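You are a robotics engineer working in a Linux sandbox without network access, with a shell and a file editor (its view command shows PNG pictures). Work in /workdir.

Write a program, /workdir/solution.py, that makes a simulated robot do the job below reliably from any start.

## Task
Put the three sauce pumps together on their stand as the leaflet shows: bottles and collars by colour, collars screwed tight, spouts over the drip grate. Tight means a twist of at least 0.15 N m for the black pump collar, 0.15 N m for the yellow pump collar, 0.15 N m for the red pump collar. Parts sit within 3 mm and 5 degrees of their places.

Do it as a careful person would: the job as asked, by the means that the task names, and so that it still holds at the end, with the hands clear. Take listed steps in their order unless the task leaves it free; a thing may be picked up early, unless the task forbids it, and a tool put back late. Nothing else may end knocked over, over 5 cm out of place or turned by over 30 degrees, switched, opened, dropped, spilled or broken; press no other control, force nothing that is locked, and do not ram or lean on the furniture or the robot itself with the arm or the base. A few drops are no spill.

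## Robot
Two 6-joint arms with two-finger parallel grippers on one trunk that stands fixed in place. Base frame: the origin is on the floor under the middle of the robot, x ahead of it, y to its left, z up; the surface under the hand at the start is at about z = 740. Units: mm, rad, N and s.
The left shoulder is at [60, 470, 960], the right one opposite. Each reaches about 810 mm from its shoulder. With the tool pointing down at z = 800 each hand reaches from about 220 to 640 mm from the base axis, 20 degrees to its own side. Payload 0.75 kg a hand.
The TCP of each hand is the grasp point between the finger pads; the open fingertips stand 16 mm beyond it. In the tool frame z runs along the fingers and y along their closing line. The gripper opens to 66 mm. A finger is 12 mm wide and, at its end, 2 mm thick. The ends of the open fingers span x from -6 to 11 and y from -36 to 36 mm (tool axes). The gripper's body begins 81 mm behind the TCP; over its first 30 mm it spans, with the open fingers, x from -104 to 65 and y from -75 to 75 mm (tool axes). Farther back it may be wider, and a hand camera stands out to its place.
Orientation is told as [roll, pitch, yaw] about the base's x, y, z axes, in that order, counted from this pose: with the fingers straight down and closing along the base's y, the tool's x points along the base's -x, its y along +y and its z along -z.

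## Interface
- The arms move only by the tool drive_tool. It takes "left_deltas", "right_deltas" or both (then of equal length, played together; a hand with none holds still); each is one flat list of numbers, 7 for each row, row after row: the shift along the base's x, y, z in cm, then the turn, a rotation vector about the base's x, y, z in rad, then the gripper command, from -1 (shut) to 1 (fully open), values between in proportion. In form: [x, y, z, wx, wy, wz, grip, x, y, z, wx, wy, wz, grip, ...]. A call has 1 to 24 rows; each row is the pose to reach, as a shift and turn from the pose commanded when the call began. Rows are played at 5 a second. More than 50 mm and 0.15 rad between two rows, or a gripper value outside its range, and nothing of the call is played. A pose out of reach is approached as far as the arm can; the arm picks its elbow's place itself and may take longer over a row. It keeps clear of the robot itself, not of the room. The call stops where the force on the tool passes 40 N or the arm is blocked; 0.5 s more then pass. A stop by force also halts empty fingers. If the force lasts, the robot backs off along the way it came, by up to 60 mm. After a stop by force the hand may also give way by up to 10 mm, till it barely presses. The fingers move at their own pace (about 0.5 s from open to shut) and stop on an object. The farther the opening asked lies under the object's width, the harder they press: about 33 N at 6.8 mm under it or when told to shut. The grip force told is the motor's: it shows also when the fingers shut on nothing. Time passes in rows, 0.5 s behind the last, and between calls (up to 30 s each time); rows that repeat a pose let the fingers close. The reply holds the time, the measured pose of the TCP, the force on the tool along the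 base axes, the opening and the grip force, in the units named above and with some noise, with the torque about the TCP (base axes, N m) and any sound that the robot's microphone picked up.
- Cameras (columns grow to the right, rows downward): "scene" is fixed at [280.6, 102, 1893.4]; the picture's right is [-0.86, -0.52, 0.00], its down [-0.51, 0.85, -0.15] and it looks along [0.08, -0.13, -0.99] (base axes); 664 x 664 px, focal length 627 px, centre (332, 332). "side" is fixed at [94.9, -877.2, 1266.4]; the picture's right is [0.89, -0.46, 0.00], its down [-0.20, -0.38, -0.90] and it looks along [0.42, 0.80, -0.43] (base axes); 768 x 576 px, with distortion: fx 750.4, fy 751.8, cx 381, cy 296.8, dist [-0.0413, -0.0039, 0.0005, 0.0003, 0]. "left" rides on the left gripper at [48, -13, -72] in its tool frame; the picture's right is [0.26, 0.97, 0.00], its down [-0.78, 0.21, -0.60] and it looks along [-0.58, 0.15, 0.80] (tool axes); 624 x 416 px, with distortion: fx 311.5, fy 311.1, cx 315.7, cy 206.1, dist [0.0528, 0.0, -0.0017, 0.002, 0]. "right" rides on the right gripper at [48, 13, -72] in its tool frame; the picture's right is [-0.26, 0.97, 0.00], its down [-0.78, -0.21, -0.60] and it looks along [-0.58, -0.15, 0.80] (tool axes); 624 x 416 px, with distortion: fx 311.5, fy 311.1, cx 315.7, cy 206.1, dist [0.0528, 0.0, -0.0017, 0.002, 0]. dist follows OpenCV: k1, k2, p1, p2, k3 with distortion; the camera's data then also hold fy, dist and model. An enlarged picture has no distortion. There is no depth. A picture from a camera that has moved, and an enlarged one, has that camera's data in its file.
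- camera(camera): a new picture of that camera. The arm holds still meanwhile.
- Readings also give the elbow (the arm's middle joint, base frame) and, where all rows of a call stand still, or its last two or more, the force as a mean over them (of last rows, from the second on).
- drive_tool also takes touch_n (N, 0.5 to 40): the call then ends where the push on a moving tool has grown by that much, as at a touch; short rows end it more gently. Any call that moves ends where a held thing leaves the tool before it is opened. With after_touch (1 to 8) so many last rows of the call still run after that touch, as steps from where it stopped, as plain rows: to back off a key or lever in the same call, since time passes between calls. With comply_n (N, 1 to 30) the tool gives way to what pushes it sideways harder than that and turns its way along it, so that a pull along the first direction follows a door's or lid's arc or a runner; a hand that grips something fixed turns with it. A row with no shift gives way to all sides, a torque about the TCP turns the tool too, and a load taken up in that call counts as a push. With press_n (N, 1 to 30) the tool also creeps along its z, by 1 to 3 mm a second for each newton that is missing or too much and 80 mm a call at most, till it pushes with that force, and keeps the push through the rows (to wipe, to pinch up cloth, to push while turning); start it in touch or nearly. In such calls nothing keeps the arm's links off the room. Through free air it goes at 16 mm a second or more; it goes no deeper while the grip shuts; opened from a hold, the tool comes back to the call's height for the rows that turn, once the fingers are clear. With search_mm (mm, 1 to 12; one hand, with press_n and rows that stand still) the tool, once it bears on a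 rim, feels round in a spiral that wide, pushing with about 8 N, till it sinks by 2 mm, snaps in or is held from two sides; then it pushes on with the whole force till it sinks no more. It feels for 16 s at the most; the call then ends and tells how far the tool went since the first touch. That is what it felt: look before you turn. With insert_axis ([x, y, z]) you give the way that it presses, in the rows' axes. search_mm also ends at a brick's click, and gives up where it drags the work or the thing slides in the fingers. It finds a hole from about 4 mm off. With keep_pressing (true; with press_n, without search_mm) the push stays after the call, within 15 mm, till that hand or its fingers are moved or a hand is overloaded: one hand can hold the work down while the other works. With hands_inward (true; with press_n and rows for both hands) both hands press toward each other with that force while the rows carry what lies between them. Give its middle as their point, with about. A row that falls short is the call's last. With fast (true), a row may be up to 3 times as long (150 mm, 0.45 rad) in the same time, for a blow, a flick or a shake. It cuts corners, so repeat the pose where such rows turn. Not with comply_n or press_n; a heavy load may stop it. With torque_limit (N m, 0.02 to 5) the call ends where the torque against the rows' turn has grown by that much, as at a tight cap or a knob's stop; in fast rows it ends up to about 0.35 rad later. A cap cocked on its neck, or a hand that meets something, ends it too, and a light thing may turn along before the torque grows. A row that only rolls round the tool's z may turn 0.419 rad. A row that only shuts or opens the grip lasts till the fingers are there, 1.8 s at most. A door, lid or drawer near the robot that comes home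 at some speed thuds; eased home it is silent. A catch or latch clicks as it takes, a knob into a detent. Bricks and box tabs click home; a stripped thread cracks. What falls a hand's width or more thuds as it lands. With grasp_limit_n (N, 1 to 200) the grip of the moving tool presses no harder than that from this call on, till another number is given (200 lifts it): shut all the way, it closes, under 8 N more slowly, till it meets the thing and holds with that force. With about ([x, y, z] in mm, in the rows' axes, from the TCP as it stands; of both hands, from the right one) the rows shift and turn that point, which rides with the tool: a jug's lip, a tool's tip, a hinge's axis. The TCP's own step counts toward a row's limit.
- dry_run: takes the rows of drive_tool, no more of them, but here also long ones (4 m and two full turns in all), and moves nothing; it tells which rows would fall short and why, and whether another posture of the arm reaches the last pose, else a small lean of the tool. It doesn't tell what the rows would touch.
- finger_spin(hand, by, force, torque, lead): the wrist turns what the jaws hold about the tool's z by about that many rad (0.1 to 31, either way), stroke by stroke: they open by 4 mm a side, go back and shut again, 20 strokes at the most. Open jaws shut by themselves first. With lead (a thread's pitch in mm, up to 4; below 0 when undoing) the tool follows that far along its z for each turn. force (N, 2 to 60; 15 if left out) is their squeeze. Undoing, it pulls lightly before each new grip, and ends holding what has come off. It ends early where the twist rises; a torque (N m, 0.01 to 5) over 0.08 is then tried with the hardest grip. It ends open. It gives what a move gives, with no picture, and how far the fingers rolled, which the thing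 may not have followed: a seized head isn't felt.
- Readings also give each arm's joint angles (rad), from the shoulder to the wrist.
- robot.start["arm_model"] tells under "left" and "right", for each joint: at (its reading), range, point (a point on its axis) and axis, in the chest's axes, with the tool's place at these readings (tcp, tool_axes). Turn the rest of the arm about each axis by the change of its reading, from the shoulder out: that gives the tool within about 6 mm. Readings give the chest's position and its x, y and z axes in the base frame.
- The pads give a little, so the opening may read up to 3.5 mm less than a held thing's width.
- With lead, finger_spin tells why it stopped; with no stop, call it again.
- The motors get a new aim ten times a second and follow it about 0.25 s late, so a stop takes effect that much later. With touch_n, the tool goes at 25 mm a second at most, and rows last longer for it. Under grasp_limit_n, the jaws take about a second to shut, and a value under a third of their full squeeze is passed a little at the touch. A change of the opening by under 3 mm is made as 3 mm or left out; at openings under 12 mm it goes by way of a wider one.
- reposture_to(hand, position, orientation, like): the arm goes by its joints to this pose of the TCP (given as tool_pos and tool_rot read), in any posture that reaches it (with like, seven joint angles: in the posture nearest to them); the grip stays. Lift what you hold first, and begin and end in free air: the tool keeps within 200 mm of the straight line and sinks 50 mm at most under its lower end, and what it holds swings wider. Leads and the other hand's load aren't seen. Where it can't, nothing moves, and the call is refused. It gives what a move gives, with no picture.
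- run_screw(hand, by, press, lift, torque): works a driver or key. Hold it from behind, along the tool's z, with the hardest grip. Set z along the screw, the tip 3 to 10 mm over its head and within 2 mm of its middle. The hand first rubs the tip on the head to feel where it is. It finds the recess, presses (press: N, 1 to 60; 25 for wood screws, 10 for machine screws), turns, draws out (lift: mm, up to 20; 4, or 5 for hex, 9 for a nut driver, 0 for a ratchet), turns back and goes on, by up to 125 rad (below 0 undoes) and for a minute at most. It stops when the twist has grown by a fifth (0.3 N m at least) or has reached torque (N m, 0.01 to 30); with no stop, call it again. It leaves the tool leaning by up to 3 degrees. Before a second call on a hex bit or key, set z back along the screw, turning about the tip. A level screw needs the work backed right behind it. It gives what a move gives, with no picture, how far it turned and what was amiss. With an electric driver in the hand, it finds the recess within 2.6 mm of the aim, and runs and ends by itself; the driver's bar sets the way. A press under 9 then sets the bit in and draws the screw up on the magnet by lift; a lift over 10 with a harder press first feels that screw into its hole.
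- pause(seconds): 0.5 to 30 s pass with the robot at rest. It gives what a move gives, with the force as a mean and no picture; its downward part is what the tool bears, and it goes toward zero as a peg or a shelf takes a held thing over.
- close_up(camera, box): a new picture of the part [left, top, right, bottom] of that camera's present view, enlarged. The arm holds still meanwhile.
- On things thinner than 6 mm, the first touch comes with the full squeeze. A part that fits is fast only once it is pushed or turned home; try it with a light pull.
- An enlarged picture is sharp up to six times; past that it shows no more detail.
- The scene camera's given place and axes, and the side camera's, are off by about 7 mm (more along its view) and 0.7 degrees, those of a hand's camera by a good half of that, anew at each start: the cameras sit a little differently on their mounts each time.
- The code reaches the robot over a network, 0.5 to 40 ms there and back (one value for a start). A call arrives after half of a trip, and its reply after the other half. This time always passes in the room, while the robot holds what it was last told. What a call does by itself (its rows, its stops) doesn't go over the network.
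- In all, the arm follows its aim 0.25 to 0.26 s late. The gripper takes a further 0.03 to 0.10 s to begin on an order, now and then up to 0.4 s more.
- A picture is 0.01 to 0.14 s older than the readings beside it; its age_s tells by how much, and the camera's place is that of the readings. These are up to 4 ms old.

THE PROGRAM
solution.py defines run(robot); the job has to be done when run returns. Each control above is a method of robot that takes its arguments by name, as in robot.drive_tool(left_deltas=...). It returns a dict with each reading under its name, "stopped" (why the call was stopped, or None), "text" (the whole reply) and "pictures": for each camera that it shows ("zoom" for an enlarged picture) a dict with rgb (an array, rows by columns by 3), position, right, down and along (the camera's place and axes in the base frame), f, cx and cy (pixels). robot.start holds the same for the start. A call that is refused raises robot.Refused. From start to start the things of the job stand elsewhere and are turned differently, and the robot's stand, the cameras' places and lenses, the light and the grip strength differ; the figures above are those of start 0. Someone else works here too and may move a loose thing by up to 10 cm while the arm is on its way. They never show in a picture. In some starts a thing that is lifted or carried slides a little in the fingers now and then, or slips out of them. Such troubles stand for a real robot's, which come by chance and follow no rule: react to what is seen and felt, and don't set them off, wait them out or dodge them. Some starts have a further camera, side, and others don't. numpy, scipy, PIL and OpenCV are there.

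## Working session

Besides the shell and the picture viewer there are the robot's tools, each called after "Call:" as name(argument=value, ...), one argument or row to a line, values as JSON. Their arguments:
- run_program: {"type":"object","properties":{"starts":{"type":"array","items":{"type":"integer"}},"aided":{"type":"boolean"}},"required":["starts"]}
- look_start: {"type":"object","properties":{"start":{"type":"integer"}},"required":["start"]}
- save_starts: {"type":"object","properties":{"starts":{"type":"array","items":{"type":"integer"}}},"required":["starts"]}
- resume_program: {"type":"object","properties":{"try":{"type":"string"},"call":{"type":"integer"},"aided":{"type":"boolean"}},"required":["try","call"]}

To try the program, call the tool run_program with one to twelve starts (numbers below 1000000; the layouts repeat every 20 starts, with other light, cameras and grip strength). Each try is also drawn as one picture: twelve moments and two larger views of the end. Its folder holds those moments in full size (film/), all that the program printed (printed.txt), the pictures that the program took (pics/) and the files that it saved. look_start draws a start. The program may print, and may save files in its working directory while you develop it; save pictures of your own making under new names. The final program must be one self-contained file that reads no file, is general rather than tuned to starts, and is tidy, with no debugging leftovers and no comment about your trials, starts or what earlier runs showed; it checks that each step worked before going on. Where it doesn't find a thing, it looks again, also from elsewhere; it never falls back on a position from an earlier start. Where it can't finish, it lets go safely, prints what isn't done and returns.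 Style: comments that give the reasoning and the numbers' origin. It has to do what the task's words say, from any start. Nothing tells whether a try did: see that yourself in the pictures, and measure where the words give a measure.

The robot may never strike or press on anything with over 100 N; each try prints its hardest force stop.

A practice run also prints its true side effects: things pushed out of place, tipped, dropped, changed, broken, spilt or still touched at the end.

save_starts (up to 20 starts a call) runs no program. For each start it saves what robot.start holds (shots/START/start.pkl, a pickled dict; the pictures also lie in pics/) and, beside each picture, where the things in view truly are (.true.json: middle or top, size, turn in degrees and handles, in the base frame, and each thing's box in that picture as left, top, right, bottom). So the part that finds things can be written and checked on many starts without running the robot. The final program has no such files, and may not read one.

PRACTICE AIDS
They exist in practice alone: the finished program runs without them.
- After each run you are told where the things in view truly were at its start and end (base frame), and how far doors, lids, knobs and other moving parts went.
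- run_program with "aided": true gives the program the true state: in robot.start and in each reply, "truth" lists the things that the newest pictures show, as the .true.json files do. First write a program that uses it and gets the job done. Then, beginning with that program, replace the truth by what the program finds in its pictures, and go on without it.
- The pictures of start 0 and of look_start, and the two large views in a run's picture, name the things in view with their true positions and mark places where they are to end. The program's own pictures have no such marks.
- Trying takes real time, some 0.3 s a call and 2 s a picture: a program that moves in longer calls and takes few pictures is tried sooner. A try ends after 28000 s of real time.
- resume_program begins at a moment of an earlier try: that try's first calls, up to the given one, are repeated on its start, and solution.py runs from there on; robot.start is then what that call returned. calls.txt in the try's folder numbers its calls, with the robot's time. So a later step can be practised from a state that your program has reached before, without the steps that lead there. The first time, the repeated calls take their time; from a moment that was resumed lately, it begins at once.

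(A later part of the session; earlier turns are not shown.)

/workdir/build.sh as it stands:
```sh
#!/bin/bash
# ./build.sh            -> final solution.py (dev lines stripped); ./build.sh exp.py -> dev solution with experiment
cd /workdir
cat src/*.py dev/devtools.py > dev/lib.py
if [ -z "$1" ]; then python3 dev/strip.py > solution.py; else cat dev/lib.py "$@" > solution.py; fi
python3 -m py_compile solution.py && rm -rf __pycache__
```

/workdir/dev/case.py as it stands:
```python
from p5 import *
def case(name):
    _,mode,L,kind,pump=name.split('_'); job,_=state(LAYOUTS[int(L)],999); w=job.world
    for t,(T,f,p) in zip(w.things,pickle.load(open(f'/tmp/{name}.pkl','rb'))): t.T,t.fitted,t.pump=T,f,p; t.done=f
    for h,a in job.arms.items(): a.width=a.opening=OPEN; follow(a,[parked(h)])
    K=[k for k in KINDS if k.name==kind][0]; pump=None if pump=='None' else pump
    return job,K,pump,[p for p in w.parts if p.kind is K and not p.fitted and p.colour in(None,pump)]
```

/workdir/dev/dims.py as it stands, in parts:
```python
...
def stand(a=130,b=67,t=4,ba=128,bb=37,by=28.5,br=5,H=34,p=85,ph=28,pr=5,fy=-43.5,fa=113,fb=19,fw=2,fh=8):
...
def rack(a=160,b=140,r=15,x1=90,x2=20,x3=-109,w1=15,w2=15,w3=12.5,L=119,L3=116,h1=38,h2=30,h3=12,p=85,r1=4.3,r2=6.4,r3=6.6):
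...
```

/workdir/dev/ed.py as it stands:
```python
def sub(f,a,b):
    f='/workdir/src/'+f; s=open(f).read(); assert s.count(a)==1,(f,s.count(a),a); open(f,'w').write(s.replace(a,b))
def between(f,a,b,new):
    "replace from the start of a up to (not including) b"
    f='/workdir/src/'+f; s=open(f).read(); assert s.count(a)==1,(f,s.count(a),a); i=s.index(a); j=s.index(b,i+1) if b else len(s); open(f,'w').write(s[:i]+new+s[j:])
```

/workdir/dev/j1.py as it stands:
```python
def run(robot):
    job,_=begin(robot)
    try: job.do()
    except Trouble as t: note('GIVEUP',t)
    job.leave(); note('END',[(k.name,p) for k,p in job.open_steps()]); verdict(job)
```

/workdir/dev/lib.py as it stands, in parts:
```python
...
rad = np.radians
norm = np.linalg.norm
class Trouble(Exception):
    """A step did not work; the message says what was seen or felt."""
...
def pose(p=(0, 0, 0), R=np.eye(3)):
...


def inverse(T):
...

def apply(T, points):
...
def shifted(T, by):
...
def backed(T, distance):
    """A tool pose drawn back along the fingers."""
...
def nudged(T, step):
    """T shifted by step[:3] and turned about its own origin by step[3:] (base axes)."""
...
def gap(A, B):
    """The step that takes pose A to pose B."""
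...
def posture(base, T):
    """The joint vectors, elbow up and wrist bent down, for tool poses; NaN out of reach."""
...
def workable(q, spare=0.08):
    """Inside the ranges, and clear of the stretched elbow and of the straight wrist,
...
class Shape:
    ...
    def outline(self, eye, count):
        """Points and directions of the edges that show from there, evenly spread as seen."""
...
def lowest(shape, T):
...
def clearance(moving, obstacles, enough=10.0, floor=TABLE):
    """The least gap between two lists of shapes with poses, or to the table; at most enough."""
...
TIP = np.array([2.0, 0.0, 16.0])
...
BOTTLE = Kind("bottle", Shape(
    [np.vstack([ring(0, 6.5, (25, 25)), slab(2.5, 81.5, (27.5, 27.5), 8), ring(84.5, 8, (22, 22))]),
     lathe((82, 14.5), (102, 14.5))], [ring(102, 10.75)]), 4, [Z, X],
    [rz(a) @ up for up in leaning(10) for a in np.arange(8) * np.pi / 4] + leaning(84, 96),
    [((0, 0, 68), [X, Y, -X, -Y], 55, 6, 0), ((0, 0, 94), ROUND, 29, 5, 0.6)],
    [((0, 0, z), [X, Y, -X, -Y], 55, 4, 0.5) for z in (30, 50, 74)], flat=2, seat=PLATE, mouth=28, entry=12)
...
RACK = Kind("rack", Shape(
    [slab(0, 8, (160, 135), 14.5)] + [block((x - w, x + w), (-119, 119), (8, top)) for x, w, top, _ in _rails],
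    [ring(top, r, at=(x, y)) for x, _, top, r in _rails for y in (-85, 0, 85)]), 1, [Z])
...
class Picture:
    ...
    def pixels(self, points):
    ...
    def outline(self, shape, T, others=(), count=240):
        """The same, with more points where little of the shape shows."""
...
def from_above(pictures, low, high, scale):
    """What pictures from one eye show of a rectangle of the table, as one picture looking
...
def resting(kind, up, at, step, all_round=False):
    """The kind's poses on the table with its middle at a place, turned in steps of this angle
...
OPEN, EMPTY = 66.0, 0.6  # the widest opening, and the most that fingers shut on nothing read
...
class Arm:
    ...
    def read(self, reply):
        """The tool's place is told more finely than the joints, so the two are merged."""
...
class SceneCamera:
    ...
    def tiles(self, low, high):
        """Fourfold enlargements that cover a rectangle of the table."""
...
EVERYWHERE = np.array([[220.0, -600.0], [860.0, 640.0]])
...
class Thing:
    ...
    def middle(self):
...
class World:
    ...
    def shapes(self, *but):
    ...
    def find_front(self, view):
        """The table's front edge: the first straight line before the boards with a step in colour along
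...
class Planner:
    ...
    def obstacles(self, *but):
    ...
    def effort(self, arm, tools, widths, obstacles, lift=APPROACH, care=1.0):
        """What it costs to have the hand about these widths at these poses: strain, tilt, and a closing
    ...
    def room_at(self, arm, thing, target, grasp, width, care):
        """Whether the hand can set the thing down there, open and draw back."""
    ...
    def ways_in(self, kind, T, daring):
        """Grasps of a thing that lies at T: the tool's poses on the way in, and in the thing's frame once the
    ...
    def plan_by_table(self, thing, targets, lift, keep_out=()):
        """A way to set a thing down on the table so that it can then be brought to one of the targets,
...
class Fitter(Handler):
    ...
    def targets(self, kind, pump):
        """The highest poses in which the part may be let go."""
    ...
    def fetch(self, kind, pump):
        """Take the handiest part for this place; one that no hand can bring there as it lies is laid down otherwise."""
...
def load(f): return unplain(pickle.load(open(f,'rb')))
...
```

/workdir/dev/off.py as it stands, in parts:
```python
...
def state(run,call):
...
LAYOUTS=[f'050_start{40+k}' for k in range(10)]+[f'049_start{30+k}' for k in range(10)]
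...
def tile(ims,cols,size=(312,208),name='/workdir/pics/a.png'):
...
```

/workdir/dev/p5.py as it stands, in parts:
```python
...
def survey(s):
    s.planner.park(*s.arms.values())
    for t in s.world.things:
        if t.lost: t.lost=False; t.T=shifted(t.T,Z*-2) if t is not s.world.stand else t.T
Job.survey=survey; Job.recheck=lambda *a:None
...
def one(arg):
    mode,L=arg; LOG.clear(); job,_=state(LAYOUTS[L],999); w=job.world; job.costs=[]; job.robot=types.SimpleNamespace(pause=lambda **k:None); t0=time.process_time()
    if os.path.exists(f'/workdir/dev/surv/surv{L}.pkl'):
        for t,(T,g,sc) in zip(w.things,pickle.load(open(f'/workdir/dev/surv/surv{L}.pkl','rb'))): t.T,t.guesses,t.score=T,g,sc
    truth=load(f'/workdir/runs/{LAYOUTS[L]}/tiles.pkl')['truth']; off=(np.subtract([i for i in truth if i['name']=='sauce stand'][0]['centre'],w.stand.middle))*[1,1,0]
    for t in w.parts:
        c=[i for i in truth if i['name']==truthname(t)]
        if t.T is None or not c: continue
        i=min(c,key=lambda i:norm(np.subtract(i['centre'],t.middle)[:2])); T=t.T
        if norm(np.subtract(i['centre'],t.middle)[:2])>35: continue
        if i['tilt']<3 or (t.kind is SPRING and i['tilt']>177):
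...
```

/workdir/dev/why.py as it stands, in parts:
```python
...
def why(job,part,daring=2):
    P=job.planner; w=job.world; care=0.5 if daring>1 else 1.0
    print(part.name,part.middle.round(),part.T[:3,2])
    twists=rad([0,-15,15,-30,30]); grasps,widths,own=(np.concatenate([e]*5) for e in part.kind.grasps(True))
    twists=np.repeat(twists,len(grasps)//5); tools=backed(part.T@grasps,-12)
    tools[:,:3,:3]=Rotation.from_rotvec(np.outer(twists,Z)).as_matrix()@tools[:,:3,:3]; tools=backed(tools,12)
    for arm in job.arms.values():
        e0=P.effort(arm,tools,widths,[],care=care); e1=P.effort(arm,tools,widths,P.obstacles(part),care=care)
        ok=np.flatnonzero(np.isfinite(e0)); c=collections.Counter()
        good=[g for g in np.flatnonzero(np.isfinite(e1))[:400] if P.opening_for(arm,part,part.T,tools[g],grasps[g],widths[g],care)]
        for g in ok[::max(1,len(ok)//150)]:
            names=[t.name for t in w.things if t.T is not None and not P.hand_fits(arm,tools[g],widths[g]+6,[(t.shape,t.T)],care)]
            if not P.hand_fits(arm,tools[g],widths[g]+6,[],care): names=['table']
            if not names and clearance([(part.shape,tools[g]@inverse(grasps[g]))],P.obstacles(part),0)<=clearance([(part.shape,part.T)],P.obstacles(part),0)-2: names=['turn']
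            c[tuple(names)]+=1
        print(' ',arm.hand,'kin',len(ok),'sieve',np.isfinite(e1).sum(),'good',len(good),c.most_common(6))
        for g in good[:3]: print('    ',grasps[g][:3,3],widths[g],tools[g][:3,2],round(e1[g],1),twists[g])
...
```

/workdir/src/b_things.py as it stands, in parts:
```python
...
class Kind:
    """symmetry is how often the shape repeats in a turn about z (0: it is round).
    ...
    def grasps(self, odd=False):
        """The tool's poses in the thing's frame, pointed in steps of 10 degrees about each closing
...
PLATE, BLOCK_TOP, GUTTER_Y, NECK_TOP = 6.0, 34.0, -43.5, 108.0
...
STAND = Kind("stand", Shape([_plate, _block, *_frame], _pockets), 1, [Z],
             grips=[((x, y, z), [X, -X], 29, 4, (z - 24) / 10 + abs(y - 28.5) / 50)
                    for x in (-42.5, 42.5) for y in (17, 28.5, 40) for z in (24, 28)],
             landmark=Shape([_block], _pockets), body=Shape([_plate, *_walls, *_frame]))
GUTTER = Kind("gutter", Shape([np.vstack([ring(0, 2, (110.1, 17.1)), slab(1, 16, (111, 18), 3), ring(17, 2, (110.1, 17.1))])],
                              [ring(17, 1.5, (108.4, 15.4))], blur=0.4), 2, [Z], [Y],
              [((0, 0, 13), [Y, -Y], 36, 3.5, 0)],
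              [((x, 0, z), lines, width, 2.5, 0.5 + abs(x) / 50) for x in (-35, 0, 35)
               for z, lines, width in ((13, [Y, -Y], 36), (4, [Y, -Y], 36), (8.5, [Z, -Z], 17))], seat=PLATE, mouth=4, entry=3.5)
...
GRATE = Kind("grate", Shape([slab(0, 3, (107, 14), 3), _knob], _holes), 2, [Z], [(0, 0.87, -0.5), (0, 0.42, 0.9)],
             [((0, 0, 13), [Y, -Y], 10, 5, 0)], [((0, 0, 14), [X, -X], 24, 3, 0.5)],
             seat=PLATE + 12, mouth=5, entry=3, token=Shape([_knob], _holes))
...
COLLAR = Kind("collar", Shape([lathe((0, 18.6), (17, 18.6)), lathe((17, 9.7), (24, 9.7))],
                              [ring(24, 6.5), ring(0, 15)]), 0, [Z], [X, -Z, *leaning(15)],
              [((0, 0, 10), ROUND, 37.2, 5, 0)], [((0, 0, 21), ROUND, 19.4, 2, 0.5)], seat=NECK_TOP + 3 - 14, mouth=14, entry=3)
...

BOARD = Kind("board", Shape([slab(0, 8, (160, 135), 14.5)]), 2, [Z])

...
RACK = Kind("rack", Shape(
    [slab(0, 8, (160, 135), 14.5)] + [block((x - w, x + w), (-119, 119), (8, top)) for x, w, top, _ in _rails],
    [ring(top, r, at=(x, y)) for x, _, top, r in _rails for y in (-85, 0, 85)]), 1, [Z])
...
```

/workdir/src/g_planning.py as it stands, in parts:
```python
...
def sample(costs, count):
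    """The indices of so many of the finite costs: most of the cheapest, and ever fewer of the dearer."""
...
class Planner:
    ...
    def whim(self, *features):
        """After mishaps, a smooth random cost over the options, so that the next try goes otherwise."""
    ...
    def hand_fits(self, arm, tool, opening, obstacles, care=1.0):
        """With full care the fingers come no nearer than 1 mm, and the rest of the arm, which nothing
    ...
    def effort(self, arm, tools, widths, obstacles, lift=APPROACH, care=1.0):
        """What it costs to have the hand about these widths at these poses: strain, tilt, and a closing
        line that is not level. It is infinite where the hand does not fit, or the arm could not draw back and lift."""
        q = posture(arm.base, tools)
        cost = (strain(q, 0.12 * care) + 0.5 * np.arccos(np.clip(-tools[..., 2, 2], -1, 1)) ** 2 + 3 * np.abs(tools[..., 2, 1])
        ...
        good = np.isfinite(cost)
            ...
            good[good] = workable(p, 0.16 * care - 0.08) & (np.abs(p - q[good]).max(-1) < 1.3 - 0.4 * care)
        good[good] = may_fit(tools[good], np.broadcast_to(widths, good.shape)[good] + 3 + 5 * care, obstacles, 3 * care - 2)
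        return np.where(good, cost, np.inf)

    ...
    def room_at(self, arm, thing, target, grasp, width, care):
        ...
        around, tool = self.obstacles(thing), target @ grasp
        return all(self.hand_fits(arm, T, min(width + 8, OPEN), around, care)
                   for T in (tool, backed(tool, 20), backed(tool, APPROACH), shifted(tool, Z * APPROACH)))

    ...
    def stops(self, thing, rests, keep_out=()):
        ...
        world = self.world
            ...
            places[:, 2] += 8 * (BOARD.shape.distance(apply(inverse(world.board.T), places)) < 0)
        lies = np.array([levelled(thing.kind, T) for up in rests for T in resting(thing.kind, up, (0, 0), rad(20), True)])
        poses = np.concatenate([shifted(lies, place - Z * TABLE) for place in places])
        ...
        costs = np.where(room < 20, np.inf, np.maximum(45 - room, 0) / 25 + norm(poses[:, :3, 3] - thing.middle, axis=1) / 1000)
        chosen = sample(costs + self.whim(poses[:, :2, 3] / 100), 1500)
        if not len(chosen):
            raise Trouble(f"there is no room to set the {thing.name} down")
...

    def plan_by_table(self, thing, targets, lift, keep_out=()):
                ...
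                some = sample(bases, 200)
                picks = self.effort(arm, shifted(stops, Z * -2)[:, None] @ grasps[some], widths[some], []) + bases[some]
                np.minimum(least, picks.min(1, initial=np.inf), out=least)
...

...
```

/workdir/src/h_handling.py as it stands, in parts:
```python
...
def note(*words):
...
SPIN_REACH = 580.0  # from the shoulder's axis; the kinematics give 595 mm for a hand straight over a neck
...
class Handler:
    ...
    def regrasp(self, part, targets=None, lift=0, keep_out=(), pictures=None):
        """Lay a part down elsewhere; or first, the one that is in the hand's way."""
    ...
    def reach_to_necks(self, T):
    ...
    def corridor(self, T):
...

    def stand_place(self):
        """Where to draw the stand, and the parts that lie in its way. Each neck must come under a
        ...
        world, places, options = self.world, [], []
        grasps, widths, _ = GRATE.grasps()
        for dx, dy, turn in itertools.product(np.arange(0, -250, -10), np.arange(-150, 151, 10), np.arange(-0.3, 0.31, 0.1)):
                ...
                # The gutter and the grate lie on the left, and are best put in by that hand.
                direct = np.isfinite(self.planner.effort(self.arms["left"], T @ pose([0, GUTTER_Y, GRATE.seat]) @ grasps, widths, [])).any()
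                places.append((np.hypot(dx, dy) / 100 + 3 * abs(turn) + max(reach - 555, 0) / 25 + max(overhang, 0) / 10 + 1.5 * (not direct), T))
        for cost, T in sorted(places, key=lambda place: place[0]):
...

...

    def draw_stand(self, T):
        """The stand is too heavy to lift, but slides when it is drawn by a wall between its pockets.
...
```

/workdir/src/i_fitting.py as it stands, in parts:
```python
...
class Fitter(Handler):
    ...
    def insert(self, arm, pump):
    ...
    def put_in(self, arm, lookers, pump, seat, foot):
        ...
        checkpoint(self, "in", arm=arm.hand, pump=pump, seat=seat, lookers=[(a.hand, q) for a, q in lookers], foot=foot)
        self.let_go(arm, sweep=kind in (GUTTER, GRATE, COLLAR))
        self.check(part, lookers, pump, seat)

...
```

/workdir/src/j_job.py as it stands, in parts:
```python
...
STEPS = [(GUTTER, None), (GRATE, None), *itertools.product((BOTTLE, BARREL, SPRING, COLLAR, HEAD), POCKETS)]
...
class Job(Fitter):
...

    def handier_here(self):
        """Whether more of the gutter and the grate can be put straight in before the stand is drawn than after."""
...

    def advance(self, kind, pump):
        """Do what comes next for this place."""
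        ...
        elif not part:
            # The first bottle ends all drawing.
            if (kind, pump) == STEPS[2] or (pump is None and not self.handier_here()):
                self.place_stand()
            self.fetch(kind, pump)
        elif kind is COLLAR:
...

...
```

View /workdir/pics/a.png

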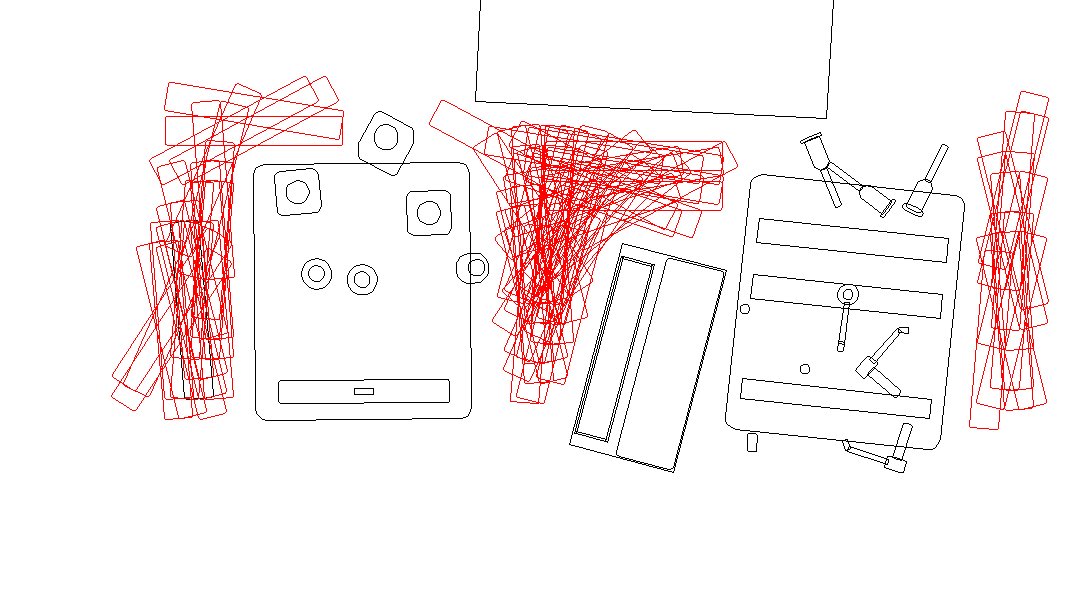

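```bash
cd /workdir; cat > /tmp/e1.py <<'E'
import sys; sys.path.insert(0,'/workdir/dev')
from ed import *
sub('b_things.py','''BOARD = Kind(''','''SWEPT = GUTTER, GRATE, COLLAR  # these may hang on a rim, and are swept off it by barely opened fingers

BOARD = Kind(''')
sub('g_planning.py','''        return all(self.hand_fits(arm, T, min(width + 8, OPEN), around, care)
''','''        return all(self.hand_fits(arm, T, min(width + (4.5 if thing.kind in SWEPT else 8), OPEN), around, care)
''')
sub('i_fitting.py','sweep=kind in (GUTTER, GRATE, COLLAR))','sweep=kind in SWEPT)')
sub('g_planning.py','''good.shape)[good] + 3 + 5 * care, obstacles''','''good.shape)[good] + 4.5, obstacles''')
sub('g_planning.py','resting(thing.kind, up, (0, 0), rad(20), True)','resting(thing.kind, up, (0, 0), rad(10 if thing.shape.radius > 100 else 20), True)')
between('g_planning.py','        chosen = sample(costs + self.whim(poses','        if not len(chosen)','''        # Those that both hands can reach are few, and get a sample of their own.
        shared = np.all([norm((poses[:, :3, 3] - arm.base)[:, :2], axis=1) < 680 for arm in self.arms.values()], 0)
        ranks = costs + self.whim(poses[:, :2, 3] / 100)
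        chosen = np.union1d(sample(ranks, 900), sample(np.where(shared, ranks, np.inf), 900))
''')
sub('g_planning.py','''grasps[some], widths[some], []) + bases[some]''','''grasps[some], widths[some], around) + bases[some]''')
sub('h_handling.py','GRATE.grasps()','GUTTER.grasps()')
sub('h_handling.py','''T @ pose([0, GUTTER_Y, GRATE.seat]) @ grasps, widths, [])).any()
''','''T @ pose([0, GUTTER_Y, PLATE]) @ grasps, widths, [(STAND.shape, T)]))
''')
sub('h_handling.py','1.5 * (not direct)','1.5 * (not direct.any())')
E
python3 /tmp/e1.py; ./build.sh dev/j1.py; TRIES=1 timeout 570 python3 dev/p5.py 0 9 14 16 17;  sed -i 's/widths\[g\],care)\]/widths[g],widths[g],care)]/' dev/why.py; python3 dev/why.py 17_spring_red
```

```text
9 stand [504.  36.] -90 62s reach 557 [(2.3, 'head'), (2.7, 'spring')] stand[-120, 10]['head', 'spring']; re head; r>[651,-470]-; stand[-120, 10]['spring']; re spring; askew10; l>[552,530]|; stand[-120, 10]; leg
14 stand [533. -40.] 171 116s reach 567 [(2.7, 'barrel'), (2.7, 'black bottle')] stand[-80, -60]; leg; re gutter; l>[512,460]|; re gutter; l>[512,460]|; re gutter; l>[512,460]|; re gutter; l>[512,460]|; re gutter; l>[512,460]|; re gutter; l>[512,460]|; re gutter; l>[512,460]|; re gutter; l>[512,460]|; !the gutter cannot be brought to its place; FAILED gutter None; at [513. 460. 745.] [ 0. -0.  1.]; re black bottle; l>[481,35]|; re barrel; r>[499,-564]-; re black collar; l>[456,36]|; re black collar; l>[456,36]|; re black collar; l>[456,36]|; re black collar; l>[456,36]|; re black collar; l>[456,36]|; re black collar; l>[456,36]|; re black collar; l>[456,36]|; re black collar; l>[456,36]|; !the collar cannot be brought to its place; FAILED collar black; at [457.  36. 748.] [ 0. -0.  1.]
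16 stand [496. -78.] -15 40s reach 568 [(3.7, 'red bottle'), (5.0, 'barrel')] stand[-80, -60]; leg; re gutter; l>[473,19]|; re grate; l>[473,19]|; re red bottle; l>[398,19]|; re barrel; r>[445,-555]-; re barrel; rim; r>[495,-555]-
17 stand [478. -16.] -92 73s reach 554 [(3.0, 'barrel'), (4.2, 'barrel')] stand[-100, -20]; leg; re barrel; r>[590,-524]-; re barrel; rim; r>[490,-523]-; re spring; !no hand can take the spring as it lies; FAILED spring red; at [ 502. -195.  759.] [0. 0. 1.]
== 17_spring_red
spring [ 502. -195.  759.] [0. 0. 1.]
  left kin 0 sieve 0 good 0 []
  right kin 5749 sieve 0 good 0 [(('rack', 'head'), 68), (('rack',), 17), (('rack', 'red bottle', 'head'), 10), (('rack', 'red bottle', 'barrel', 'head'), 10), (('table',), 7), (('rack', 'red bottle'), 7)]
```

```bash
cd /workdir; cat > /tmp/t2.py <<'E'
import sys; sys.path.insert(0,'/workdir/dev')
from case import *
def get(n):
    job,K,pump,parts=case('case_0_'+n); w=job.world
    w.find_front(from_above(load(f'/workdir/runs/{LAYOUTS[int(n.split("_")[0])]}/tiles.pkl')['tiles'],EVERYWHERE[0]-30,EVERYWHERE[1]+30,1.0)); return job,K,pump,parts[0],job.planner,w
job,K,pump,thing,P,w=get('14_collar_black'); targets,lift=job.targets(K,pump),K.entry+20
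p0=P.plan
def plan(thing,targets,*a,**k):
    r=p0(thing,targets,*a,**k); print(' plan',len(targets),np.isfinite(k.get('extra',0)).sum(),k.get('daring'),'start' in k and k['start'][:3,3],r and (r.arm.hand,r.target[:3,3],round(r.cost,1))); return r
P.plan=plan; P.plan_by_table(thing,targets,lift)
job,K,pump,thing,P,w=get('17_spring_red')
print(apply(inverse(w.rack.T),thing.middle),[(p.name,apply(inverse(w.rack.T),p.T[:3,3]),p.T[:3,2]) for p in w.parts if norm(p.middle-thing.middle)<120])
print([i for i in load(f'/workdir/runs/{LAYOUTS[17]}/tiles.pkl')['truth'] if 'spring' in i['name']])
job,K,pump,thing,P,w=get('14_gutter_None'); w.stand.T=pickle.load(open('/workdir/dev/surv/surv14.pkl','rb'))[1][0]
grasps,widths,own=K.grasps(); arm=job.arms['left']; t=job.targets(K,None)
for obs in [],P.obstacles(thing):
    e=P.effort(arm,t@grasps[:,None],widths[:,None],obs,23.5).min(1); print([( (t[0]@g)[:3,2], P.room_at(arm,thing,t[0],g,36,1)) for g in grasps[np.isfinite(e)]])
E
python3 /tmp/t2.py
```

```text
 plan 1036 393 0 False None
 plan 1036 393 1 False ('left', array([457.  ,  36.06, 742.06]), np.float64(0.8))
 plan 18 1 None [457.    36.06 740.06] ('right', array([ 527.61, -149.31,  848.02]), np.float64(0.1))
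[ 29.33 121.02  18.98] [('head', array([16.46, 85.46,  8.13]), array([0.03, 0.02, 1.  ])), ('spring', array([ 29.33, 121.02,   7.98]), array([0., 0., 1.]))]
[{'name': 'pump spring', 'centre': [398.0, -283.0, 759.0], 'size': [12.0, 12.0, 22.0], 'yaw': -42.0, 'tilt': 0, 'foot_top_z': [748.0, 770.0]}, {'name': 'pump spring', 'centre': [504.0, -196.0, 759.0], 'size': [12.0, 12.0, 22.0], 'yaw': -82.0, 'tilt': 0, 'foot_top_z': [748.0, 770.0]}, {'name': 'pump spring', 'centre': [407.0, -361.0, 759.0], 'size': [12.0, 12.0, 22.0], 'yaw': 113.0, 'tilt': 0, 'foot_top_z': [748.0, 770.0]}]
[(array([-0.76,  0.12, -0.64]), False), (array([ 0.76, -0.12, -0.64]), False), (array([-0.63,  0.1 , -0.77]), False), (array([ 0.63, -0.1 , -0.77]), False), (array([ 0.63, -0.1 , -0.77]), False), (array([-0.63,  0.1 , -0.77]), False)]
[(array([-0.63,  0.1 , -0.77]), False), (array([ 0.63, -0.1 , -0.77]), False), (array([ 0.63, -0.1 , -0.77]), False), (array([-0.63,  0.1 , -0.77]), False)]
```

```bash
cd /workdir; sed -i 's/t.T=shifted(t.T,Z\*-2) if/t.T=shifted(t.T,Z*2) if/' dev/p5.py; TRIES=1 timeout 570 python3 dev/p5.py 0 9 14; cat > /tmp/t3.py <<'E'
import sys; sys.path.insert(0,'/workdir/dev')
from off import *
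ims=[]
for L in (17,19,9):
    r=LAYOUTS[L]; job,_=state(r,999); d=load(f'runs/{r}/tiles.pkl'); w=job.world
    for t,(T,g,sc) in zip(w.things,pickle.load(open(f'/workdir/dev/surv/surv{L}.pkl','rb'))): t.T,t.guesses,t.score=T,g,sc
    for sy in (1,-1):
        c=apply(w.rack.T,[40,100*sy,0])[:2]
        v=from_above(d['tiles'],c-75,c+75,3.0); im=v.rgb.copy()
        for u in v.pixels(v.outline(RACK.shape,w.rack.T,[],2500)[0]).astype(int): im[u[1],u[0]]=(0,255,0)
        ims.append(im)
tile(ims,3,(450,450))
E
python3 /tmp/t3.py
```

```text
9 stand [504.  36.] -90 54s reach 557 [(2.3, 'head'), (2.7, 'spring')] stand[-120, 10]['head', 'spring']; re head; r>[651,-470]-; stand[-120, 10]['spring']; re spring; askew10; l>[552,530]|; stand[-120, 10]; leg
14 stand [533. -40.] 171 80s reach 567 [(2.7, 'barrel'), (2.7, 'black bottle')] stand[-80, -60]; leg; re gutter; l>[512,460]|; re gutter; l>[512,460]|; re gutter; l>[512,460]|; re gutter; l>[512,460]|; re gutter; l>[512,460]|; re gutter; l>[512,460]|; re gutter; l>[512,460]|; re gutter; l>[512,460]|; !the gutter cannot be brought to its place; FAILED gutter None; at [513. 460. 749.] [ 0. -0.  1.]; re black bottle; l>[481,35]|; re barrel; r>[499,-564]-; re black collar; l>[456,36]|
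```

View /workdir/pics/a.png

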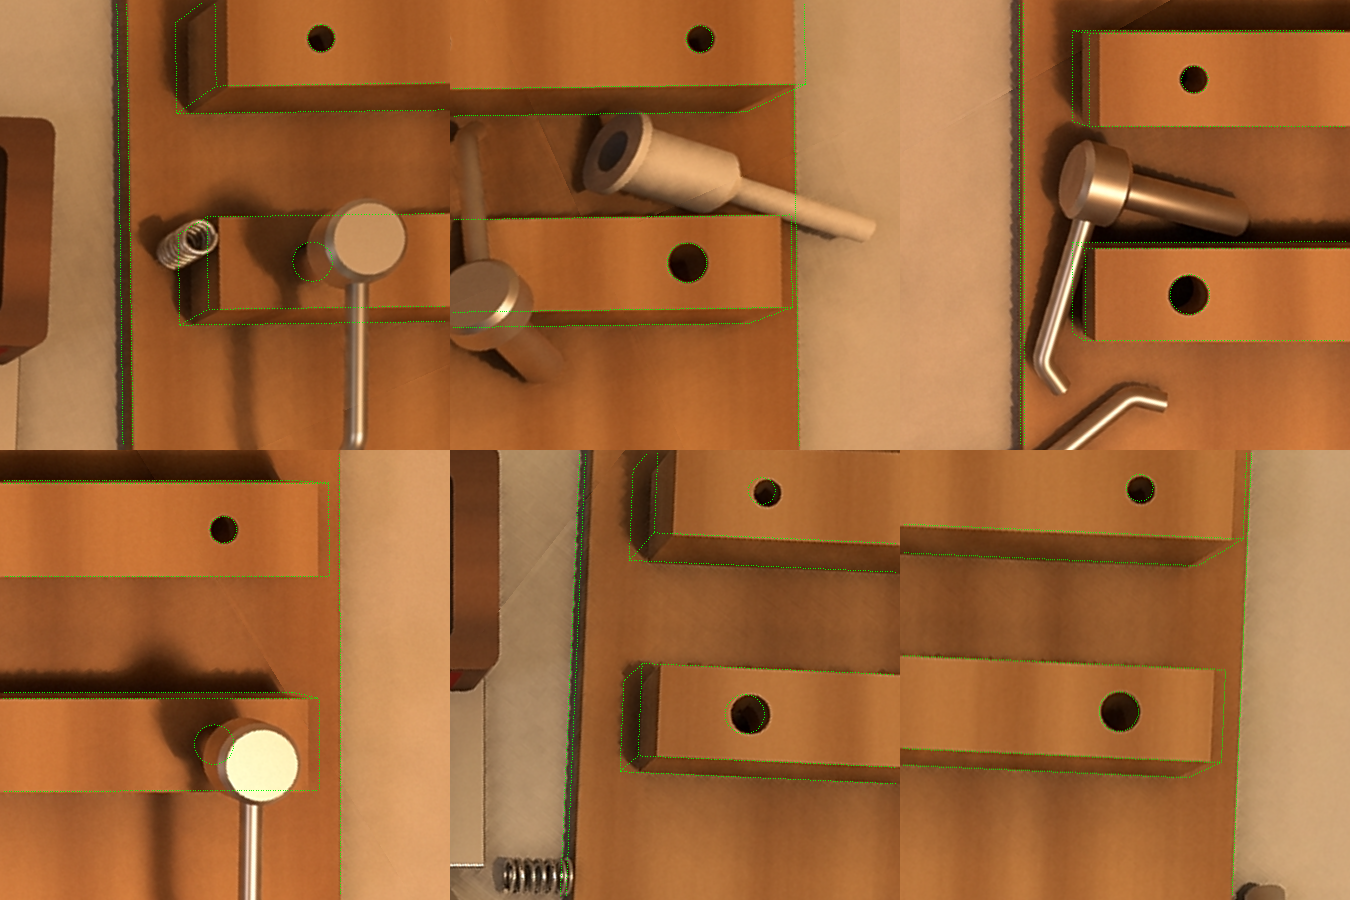

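```bash
cd /workdir; sed -i 's/(-119, 119), (8, top)/(-115, 115), (8, top)/' src/b_things.py; ./build.sh dev/j1.py; python3 dev/why3.py 14_gutter_None;  cat > /tmp/t2.py <<'E'
import sys; sys.path.insert(0,'/workdir/dev')
from case import *
def get(n):
    job,K,pump,parts=case('case_0_'+n); w=job.world
    w.find_front(from_above(load(f'/workdir/runs/{LAYOUTS[int(n.split("_")[0])]}/tiles.pkl')['tiles'],EVERYWHERE[0]-30,EVERYWHERE[1]+30,1.0)); return job,K,pump,parts[0],job.planner,w
job,K,pump,thing,P,w=get('14_gutter_None')
grasps,widths,own=K.grasps(); arm=job.arms['right']; t=job.targets(K,None)
e=P.effort(arm,t@grasps[:,None],widths[:,None],P.obstacles(thing),23.5)
for g,r in zip(grasps,e):
    for k in np.flatnonzero(np.isfinite(r)): print(g[:3,2],(t[k]@g)[:3,2],(t[k]@g)[:3,0],round(r[k],1),P.room_at(arm,thing,t[k],g,36,1),[x.name for x in w.things if not P.hand_fits(arm,t[k]@g,40.5,[(x.shape,x.T)])])
E
python3 /tmp/t2.py
```

```text
== 14_gutter_None
stops 492 seat [463.69 -58.07 746.52]
left ends 4 room 0 of 4
right ends 18 room 14 of 18
  onward 78 0.0 y range [-566.83 -565.36 -541.83 -539.21]
  onward 78 0.0 y range [-566.83 -565.36 -541.83 -539.21]
  plan None
[ 0.64  0.   -0.77] [ 0.62 -0.16 -0.77] [-0.74  0.19 -0.64] 0.4 False ['stand']
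[-0.64  0.   -0.77] [ 0.62 -0.16 -0.77] [-0.74  0.19 -0.64] 0.4 False ['stand']
[ 0.5   0.   -0.87] [ 0.48 -0.13 -0.87] [-0.84  0.22 -0.5 ] 0.2 True []
[-0.5   0.   -0.87] [ 0.48 -0.13 -0.87] [-0.84  0.22 -0.5 ] 0.2 True []
[ 0.34  0.   -0.94] [ 0.33 -0.09 -0.94] [-0.91  0.24 -0.34] 0.1 True []
[-0.34  0.   -0.94] [ 0.33 -0.09 -0.94] [-0.91  0.24 -0.34] 0.1 True []
[ 0.17  0.   -0.98] [ 0.17 -0.04 -0.98] [-0.95  0.25 -0.17] 0.1 True []
[-0.17  0.   -0.98] [ 0.17 -0.04 -0.98] [-0.95  0.25 -0.17] 0.1 True []
[ 0.  0. -1.] [ 0.  0. -1.] [ 0.97 -0.25  0.  ] 0.1 True []
[ 0.  0. -1.] [ 0.  0. -1.] [-0.97  0.25 -0.  ] 0.2 True []
[-0.  0. -1.] [ 0.  0. -1.] [-0.97  0.25 -0.  ] 0.2 True []
[-0.  0. -1.] [ 0.  0. -1.] [ 0.97 -0.25  0.  ] 0.1 True []
[-0.17  0.   -0.98] [ 0.17 -0.04 -0.98] [ 0.95 -0.25  0.17] 0.1 True []
[ 0.17  0.   -0.98] [ 0.17 -0.04 -0.98] [ 0.95 -0.25  0.17] 0.1 True []
[-0.34  0.   -0.94] [ 0.33 -0.09 -0.94] [ 0.91 -0.24  0.34] 0.2 True []
[ 0.34  0.   -0.94] [ 0.33 -0.09 -0.94] [ 0.91 -0.24  0.34] 0.2 True []
[-0.5   0.   -0.87] [ 0.48 -0.13 -0.87] [ 0.84 -0.22  0.5 ] 0.2 True []
[ 0.5   0.   -0.87] [ 0.48 -0.13 -0.87] [ 0.84 -0.22  0.5 ] 0.2 True []
[-0.64  0.   -0.77] [ 0.62 -0.16 -0.77] [ 0.74 -0.19  0.64] 0.4 False ['stand']
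[ 0.64  0.   -0.77] [ 0.62 -0.16 -0.77] [ 0.74 -0.19  0.64] 0.4 False ['stand']
```

```bash
cd /workdir; cat > /tmp/e1.py <<'E'
import sys; sys.path.insert(0,'/workdir/dev')
from ed import *
between('h_handling.py','    def stand_place(self):','    def draw_stand(','''    def left_reaches(self, T, tilt):
        """Whether the hand on whose side the gutter and the grate lie reaches their place at this tilt or less."""
        grasps = GUTTER.grasps()[0]
        tools = T @ pose([0, GUTTER_Y, PLATE]) @ grasps[grasps[:, 2, 2] < -np.cos(tilt)]
        return workable(posture(self.arms["left"].base, tools), 0.12).any()

    def stand_place(self, final):
        """Where to draw the stand, and the parts that lie in its way; None if it can stay. In its final
        place each neck must come under a hand that points straight down, for only so can a collar be spun.
        Before that it matters more that the left hand can put the gutter in. The nearer, the less
        turned and the easier to reach, the better."""
        world, here, places = self.world, self.world.stand.T, []
        too_far, one_handed = (np.inf, 0) if final else (2.5, 6)
        options = [((too_far if self.reach_to_necks(here) > SPIN_REACH else 0) + one_handed * (not self.left_reaches(here, 0.55)), None, [])]
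        if options[0][0] == 0:
            return None, []
        for dx, dy, turn in itertools.product(np.arange(0, -250, -10), np.arange(-150, 151, 10), np.arange(-0.3, 0.31, 0.1)):
            T = nudged(here, [dx, dy, 0, 0, 0, turn])
            reach, overhang = self.reach_to_necks(T), -apply(inverse(world.front) @ T, STAND.shape.corners)[:, 0].min()
            cost = too_far + 0.5 if reach > SPIN_REACH - 8 else max(reach - 555, 0) / 25
            if cost < np.inf and overhang < 40:
                cost += np.hypot(dx, dy) / 100 + 3 * abs(turn) + max(overhang, 0) / 10 + (one_handed + 1) * (not self.left_reaches(T, 0.4))
                places.append((cost, T))
        for cost, T in sorted(places, key=lambda place: place[0]):
            if len(options) < 60 and clearance([(STAND.shape, shifted(T, Z))], world.shapes(world.stand, *world.parts), 8, 0) >= 8:
                blockers = [part for part in world.parts if part.T is not None and not part.fitted
                            and clearance([(part.shape, part.T)], self.corridor(T), 12, 0) < 12]
                options.append((cost + 1.5 * len(blockers), T, blockers))
        cost, T, blockers = min(options, key=lambda option: option[0])
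        if cost == np.inf:
            raise Trouble("there is no room for the stand within the hands' reach")
        return T, blockers

    def place_stand(self, final):
        for _ in range(12):
            T, blockers = self.stand_place(final)
            if T is None:
                return
            note("stand to", T[:3, 3], gap(self.world.stand.T, T), self.reach_to_necks(T), [b.name for b in blockers])
            if blockers:
                self.regrasp(blockers[self.planner.mishaps % len(blockers)], keep_out=self.corridor(T))
            else:
                self.draw_stand(T)
        raise Trouble("the stand does not come near enough")

''')
between('j_job.py','    def handier_here(self):','    def advance(self','')
between('j_job.py','            # The first bottle ends all drawing.','            self.fetch(kind, pump)','''            if STEPS.index((kind, pump)) <= 2:  # the first bottle ends all drawing
                self.place_stand(final=kind is BOTTLE)
''')
E
python3 /tmp/e1.py; ./build.sh dev/j1.py; (TRIES=3 timeout 1500 python3 dev/p5.py 0 14 16 17 19 8 0 1 2 3 4 5 6 7 9 10 11 12 13 15 18 > /tmp/p5_0.txt 2>&1 &) ; sleep 200; cat /tmp/p5_0.txt
```

```text
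14 stand [533. -40.] 171 41s reach 567 [(2.5, 'barrel'), (3.5, 'black bottle')] stand[-80, -30]; leg; re black bottle; l>[506,35]|; re barrel; r>[449,-563]-
16 stand [496. -78.] -15 54s reach 568 [(3.7, 'red bottle'), (4.5, 'barrel')] stand[-60, 80]; leg; stand[-20, -140]; leg; re red bottle; l>[398,19]|; re barrel; r>[520,-555]-; re barrel; rim; r>[495,-555]-
17 stand [478. -16.] -92 49s reach 554 [(3.0, 'barrel'), (4.2, 'barrel')] stand[-100, -20]; leg; re barrel; r>[590,-524]-; re barrel; rim; r>[490,-523]-; re spring; r>[517,-123]|
19 stand [417. 151.] -35 81s reach 561 [(4.2, 'head'), (5.7, 'barrel')] re barrel; r>[516,-368]-; re barrel; askew30; r>[491,-368]-; re barrel; !no hand can take the barrel as it lies; re barrel; !no hand can take the barrel as it lies; re barrel; !no hand can take the barrel as it lies; FAILED barrel red; at [635. -34. 749.] [ 0.15 -0.98  0.1 ]; re spring; r>[340,56]|; re head; rim; r>[516,-368]-
8 stand [509.  39.] -97 29s reach 554 [(2.3, 'barrel'), (5.2, 'barrel')] stand[-120, 10]; leg; re barrel; r>[520,-470]-; re barrel; r>[645,-468]-
0 stand [507.   9.] -91 38s reach 554 [(1.6, 'head'), (3.3, 'head')] stand[-150, -30]['head']; re head; r>[449,-513]-; stand[-150, -30]; leg
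1 stand [454.  19.] -9 31s reach 551 [(2.6, 'barrel'), (3.5, 'head')] stand[-70, 60]; leg; re grate; l>[439,498]|; re barrel; askew13; r>[464,-126]-
2 stand [479. -15.] -104 26s reach 553 [(2.2, 'black bottle'), (2.5, 'barrel')] stand[-110, -10]; leg
```

```bash
cd /workdir; cat > dev/why2.py <<'E'
from case import *
import collections
def why(job,part,care=0.5):
    P=job.planner; w=job.world
    print(part.name,part.middle.round(),part.T[:3,2],'low',lowest(part.shape,part.T))
    tools,grasps,widths,spreads,own=P.ways_in(part.kind,part.T,2); around=P.obstacles(part); lying=clearance([(part.shape,part.T)],around,0)
    for arm in job.arms.values():
      e0=P.effort(arm,tools,spreads,[],care=care)+own; e1=P.effort(arm,tools,spreads,around,care=care)+own; c=collections.Counter()
      print(' ',arm.hand,'kin',collections.Counter(widths[np.isfinite(e0)].tolist()),'sieve',np.isfinite(e1).sum())
      for g in sample(e1,300):
        op=min(spreads[g]+6,66); t=tools[g]
        if not P.hand_fits(arm,t,widths[g],around,care): r='closed:'+str([x.name for x in w.things if x.T is not None and x is not part and not P.hand_fits(arm,t,widths[g],[(x.shape,x.T)],care)][:2])
        elif clearance([(part.shape,t@inverse(grasps[g]))],around,0)<=lying-2: r='turn'
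        elif not P.hand_fits(arm,t,op,around,care): r='open'
        elif not all(P.hand_fits(arm,backed(t,b),op,around,care) for b in (12,28,45)): r='way'
        elif not all(P.hand_fits(arm,backed(t,b),op,[(part.shape,part.T)],care) for b in (0,12,28,45)): r='own'
        else: r='GOOD'
        c[r,float(widths[g])]+=1
      print('  ',sorted(c.items()))
for name in sys.argv[1:]:
    job,K,pump,parts=case('case_'+name); print('==',name)
    for p in parts: why(job,p)
E
python3 dev/why2.py 0_19_barrel_red; sleep 100; tail -n +9 /tmp/p5_0.txt
```

```text
== 0_19_barrel_red
barrel [635. -34. 749.] [ 0.15 -0.98  0.1 ] low 739.9925826429782
  left kin Counter() sieve 0
   []
  right kin Counter({3.0: 15, 20.0: 10, 27.0: 3}) sieve 2
   [(("closed:['rack']", 3.0), 1), (('turn', 3.0), 1)]
3 stand [498. -21.] -91 33s reach 555 [(3.8, 'barrel'), (3.9, 'barrel')] stand[-130, 50]['head']; re head; r>[462,-550]-; stand[-130, 50]; leg
4 stand [517.  93.] -178 25s reach 568 [(4.6, 'head'), (5.3, 'barrel')] stand[-90, 60]; leg; re barrel; askew40; r>[419,-36]-
5 stand [505. -24.] -91 26s reach 560 [(1.9, 'barrel'), (2.8, 'barrel')] stand[-120, 60]; leg; re barrel; r>[599,-511]-
6 stand [481. -16.] 17 35s reach 557 [(3.1, 'head'), (5.1, 'head')] stand[-80, 60]; leg; re head; r>[449,-118]-
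7 stand [462.  91.] -22 31s reach 554 [(4.5, 'head'), (4.6, 'barrel')] stand[-50, 50]; leg; re barrel; r>[404,-21]-
multiprocessing.pool.RemoteTraceback: 
"""
Traceback (most recent call last):
  File "/workdir/dev/p5.py", line 106, in one
    p=[p for p in w.parts if p.kind is kind and not p.fitted and p.colour in(None,pump)][0]
      ~~~~~~~~~~~~~~~~~~~~~~~~~~~~~~~~~~~~~~~~~~~~~~~~~~~~~~~~~~~~~~~~~~~~~~~~~~~~~~~~~~^^^
IndexError: list index out of range
"""

The above exception was the direct cause of the following exception:

Traceback (most recent call last):
  File "/workdir/dev/p5.py", line 114, in <module>
    for s in p.imap(one,[(m,int(a)) for m in sys.argv[1].split('/') for a in sys.argv[2:] or range(20)]): print(s,flush=True)
             ~~~~~~^^^^^^^^^^^^^^^^^^^^^^^^^^^^^^^^^^^^^^^^^^^^^^^^^^^^^^^^^^^^^^^^^^^^^^^^^^^^^^^^^^^^^
IndexError: list index out of range
```

```bash
cd /workdir; cat > /tmp/t2.py <<'E'
import sys; sys.path.insert(0,'/workdir/dev')
from case import *
job,K,pump,parts=case('case_0_19_barrel_red'); P=job.planner; w=job.world; part=parts[0]; arm=job.arms['right']
g,wd,c=K.grasps(True); print(len(g),(wd==3).sum(), arm.base)
for G in g[wd==3]:
    t=part.T@G
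    if t[0,2]>0.3 and t[2,2]<-0.6:
        q=posture(arm.base,t); print(apply(G,TIP),t[:3,2],t[2,0].round(2),q,P.effort(arm,t[None],3,[],care=.5),[x.name for x in w.things if x is not part and not P.hand_fits(arm,t,9,[(x.shape,x.T)],.5)][:3] if np.isfinite(q).all() else '')
E
python3 /tmp/t2.py; python3 - <<'E'
s=open('/workdir/dev/p5.py').read()
s=s.replace("p.colour in(None,pump)][0]\n","p.colour in(None,pump)]\n            if not p: continue\n            p=p[0]\n")
open('/workdir/dev/p5.py','w').write(s)
E
TRIES=2 python3 dev/p5.py 0 9 10
```

```text
8568 180 [  60. -470.  960.]
[ 0.44 11.28 91.5 ] [ 0.35 -0.04 -0.93] -0.34 [0.67  nan  nan  nan  nan  nan] [inf] 
[ 0.44 11.28 91.5 ] [ 0.35 -0.04 -0.93] 0.34 [0.67  nan  nan  nan  nan  nan] [inf] 
[-3.83 10.52 91.5 ] [ 0.35 -0.04 -0.93] 0.34 [0.68  nan  nan  nan  nan  nan] [inf] 
[-3.63 10.62 91.5 ] [ 0.51 -0.01 -0.86] 0.5 [0.7 nan nan nan nan nan] [inf] 
[-3.44 10.75 91.5 ] [ 0.65  0.02 -0.76] 0.64 [ 0.73  1.17  0.72 -0.63  0.78 -2.26] [inf] ['rack']
[-7.59  8.35 91.5 ] [ 0.35 -0.04 -0.93] 0.34 [0.68  nan  nan  nan  nan  nan] [inf] 
[-7.38  8.45 91.5 ] [ 0.51 -0.01 -0.86] 0.5 [0.71  nan  nan  nan  nan  nan] [inf] 
[-7.2   8.58 91.5 ] [ 0.65  0.02 -0.76] 0.64 [ 0.73  1.16  0.76 -0.65  0.76 -2.23] [0.97] ['rack']
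[-7.04  8.74 91.5 ] [ 0.77  0.05 -0.64] 0.76 [ 0.75  1.1   0.97 -1.06  0.59 -1.83] [inf] ['leaflet', 'stand', 'rack']
[-9.99  5.25 91.5 ] [ 0.65  0.02 -0.76] 0.64 [ 0.73  1.15  0.79 -0.66  0.75 -2.21] [0.89] ['rack']
[-9.83  5.41 91.5 ] [ 0.77  0.05 -0.64] 0.76 [ 0.75  1.1   0.99 -1.08  0.59 -1.8 ] [inf] ['leaflet', 'stand', 'rack']
[11.82  5.41 91.5 ] [ 0.77  0.05 -0.64] -0.76 [ 0.73  1.18  0.8  -0.94  0.63  1.16] [inf] ['rack']
[11.66  5.25 91.5 ] [ 0.65  0.02 -0.76] -0.64 [ 0.71  1.3   0.46 -0.56  0.87  0.77] [inf] []
[ 9.03  8.74 91.5 ] [ 0.77  0.05 -0.64] -0.76 [ 0.73  1.17  0.82 -0.95  0.62  1.18] [inf] ['rack']
[ 8.87  8.58 91.5 ] [ 0.65  0.02 -0.76] -0.64 [ 0.71  1.27  0.51 -0.57  0.86  0.79] [inf] []
[ 8.68  8.45 91.5 ] [ 0.51 -0.01 -0.86] -0.5 [0.69  nan  nan  nan  nan  nan] [inf] 
[ 8.48  8.35 91.5 ] [ 0.35 -0.04 -0.93] -0.34 [0.66  nan  nan  nan  nan  nan] [inf] 
[ 5.11 10.75 91.5 ] [ 0.65  0.02 -0.76] -0.64 [ 0.72  1.24  0.58 -0.58  0.84  0.81] [inf] []
[ 4.93 10.62 91.5 ] [ 0.51 -0.01 -0.86] -0.5 [0.69  nan  nan  nan  nan  nan] [inf] 
[ 4.72 10.52 91.5 ] [ 0.35 -0.04 -0.93] -0.34 [0.67  nan  nan  nan  nan  nan] [inf] 
9 stand [504.  36.] -90 65s reach 642 [(2.3, 'head'), (2.5, 'spring')] stand[-120, 10]['head', 'spring']; re head; r>[651,-470]-; stand[-120, 10]['spring']; re spring; !no hand can take the spring as it lies; stand[-120, 10]['spring']; re spring; !no hand can take the spring as it lies; FAILED bottle black; at [629. 324. 799.] [0. 0. 1.]; Traceback (most recent call last):
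  File "/workdir/dev/p5.py", line 100, in tries
    return f(*a) or True
           ~^^^^
  File "/workdir/dev/lib.py", line 2621, in fit_part
    self.advance(kind, pump)
    ~~~~~~~~~~~~^^^^^^^^^^^^
  File "/workdir/dev/lib.py", line 2613, in advance
    self.screw(part)
    ~~~~~~~~~~^^^^^^
  File "/workdir/dev/p5.py", line 56, in screw
    neck=s.world.seat(COLLAR,c.pump)[:3,3]; arm=s.nearer_arm(neck,54); s.planner.travel(arm,plumb(arm,neck+Z*33,-2.6))
                                                                       ~~~~~~~~~~~~~~~~^^^^^^^^^^^^^^^^^^^^^^^^^^^^^^^
  File "/workdir/dev/lib.py", line 1862, in travel
    corners = self.route(arm, q, self.obstacles(arm.load))
  File "/workdir/dev/lib.py", line 1848, in route
    path = along([arm.q, *corners])
  File "/workdir/dev/lib.py", line 1889, in along
    return [q for a, b in zip(corners, corners[1:]) for q in np.linspace(a, b, 2 + int(norm((b - a) * reach) / 25))[1:]]
                                                                                   ~~~^^^^^^^^^^^^^^^^^^^^^^^^^^^^
ValueError: cannot convert float NaN to integer
 x2; FAILED collar yellow; Traceback (most recent call last):
  File "/workdir/dev/p5.py", line 100, in tries
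    return f(*a) or True
           ~^^^^
  File "/workdir/dev/lib.py", line 2621, in fit_part
    self.advance(kind, pump)
    ~~~~~~~~~~~~^^^^^^^^^^^^
  File "/workdir/dev/lib.py", line 2613, in advance
    self.screw(part)
    ~~~~~~~~~~^^^^^^
  File "/workdir/dev/p5.py", line 56, in screw
    neck=s.world.seat(COLLAR,c.pump)[:3,3]; arm=s.nearer_arm(neck,54); s.planner.travel(arm,plumb(arm,neck+Z*33,-2.6))
                                                                       ~~~~~~~~~~~~~~~~^^^^^^^^^^^^^^^^^^^^^^^^^^^^^^^
  File "/workdir/dev/lib.py", line 1862, in travel
    corners = self.route(arm, q, self.obstacles(arm.load))
  File "/workdir/dev/lib.py", line 1848, in route
    path = along([arm.q, *corners])
  File "/workdir/dev/lib.py", line 1889, in along
    return [q for a, b in zip(corners, corners[1:]) for q in np.linspace(a, b, 2 + int(norm((b - a) * reach) / 25))[1:]]
                                                                                   ~~~^^^^^^^^^^^^^^^^^^^^^^^^^^^^
ValueError: cannot convert float NaN to integer
 x2; FAILED collar red
10 stand [440.  44.] -124 42s reach 558 [(3.9, 'barrel'), (4.5, 'barrel')] stand[-50, 10]; leg; re barrel; rim; r>[655,-465]-; re barrel; r>[580,-466]-
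```

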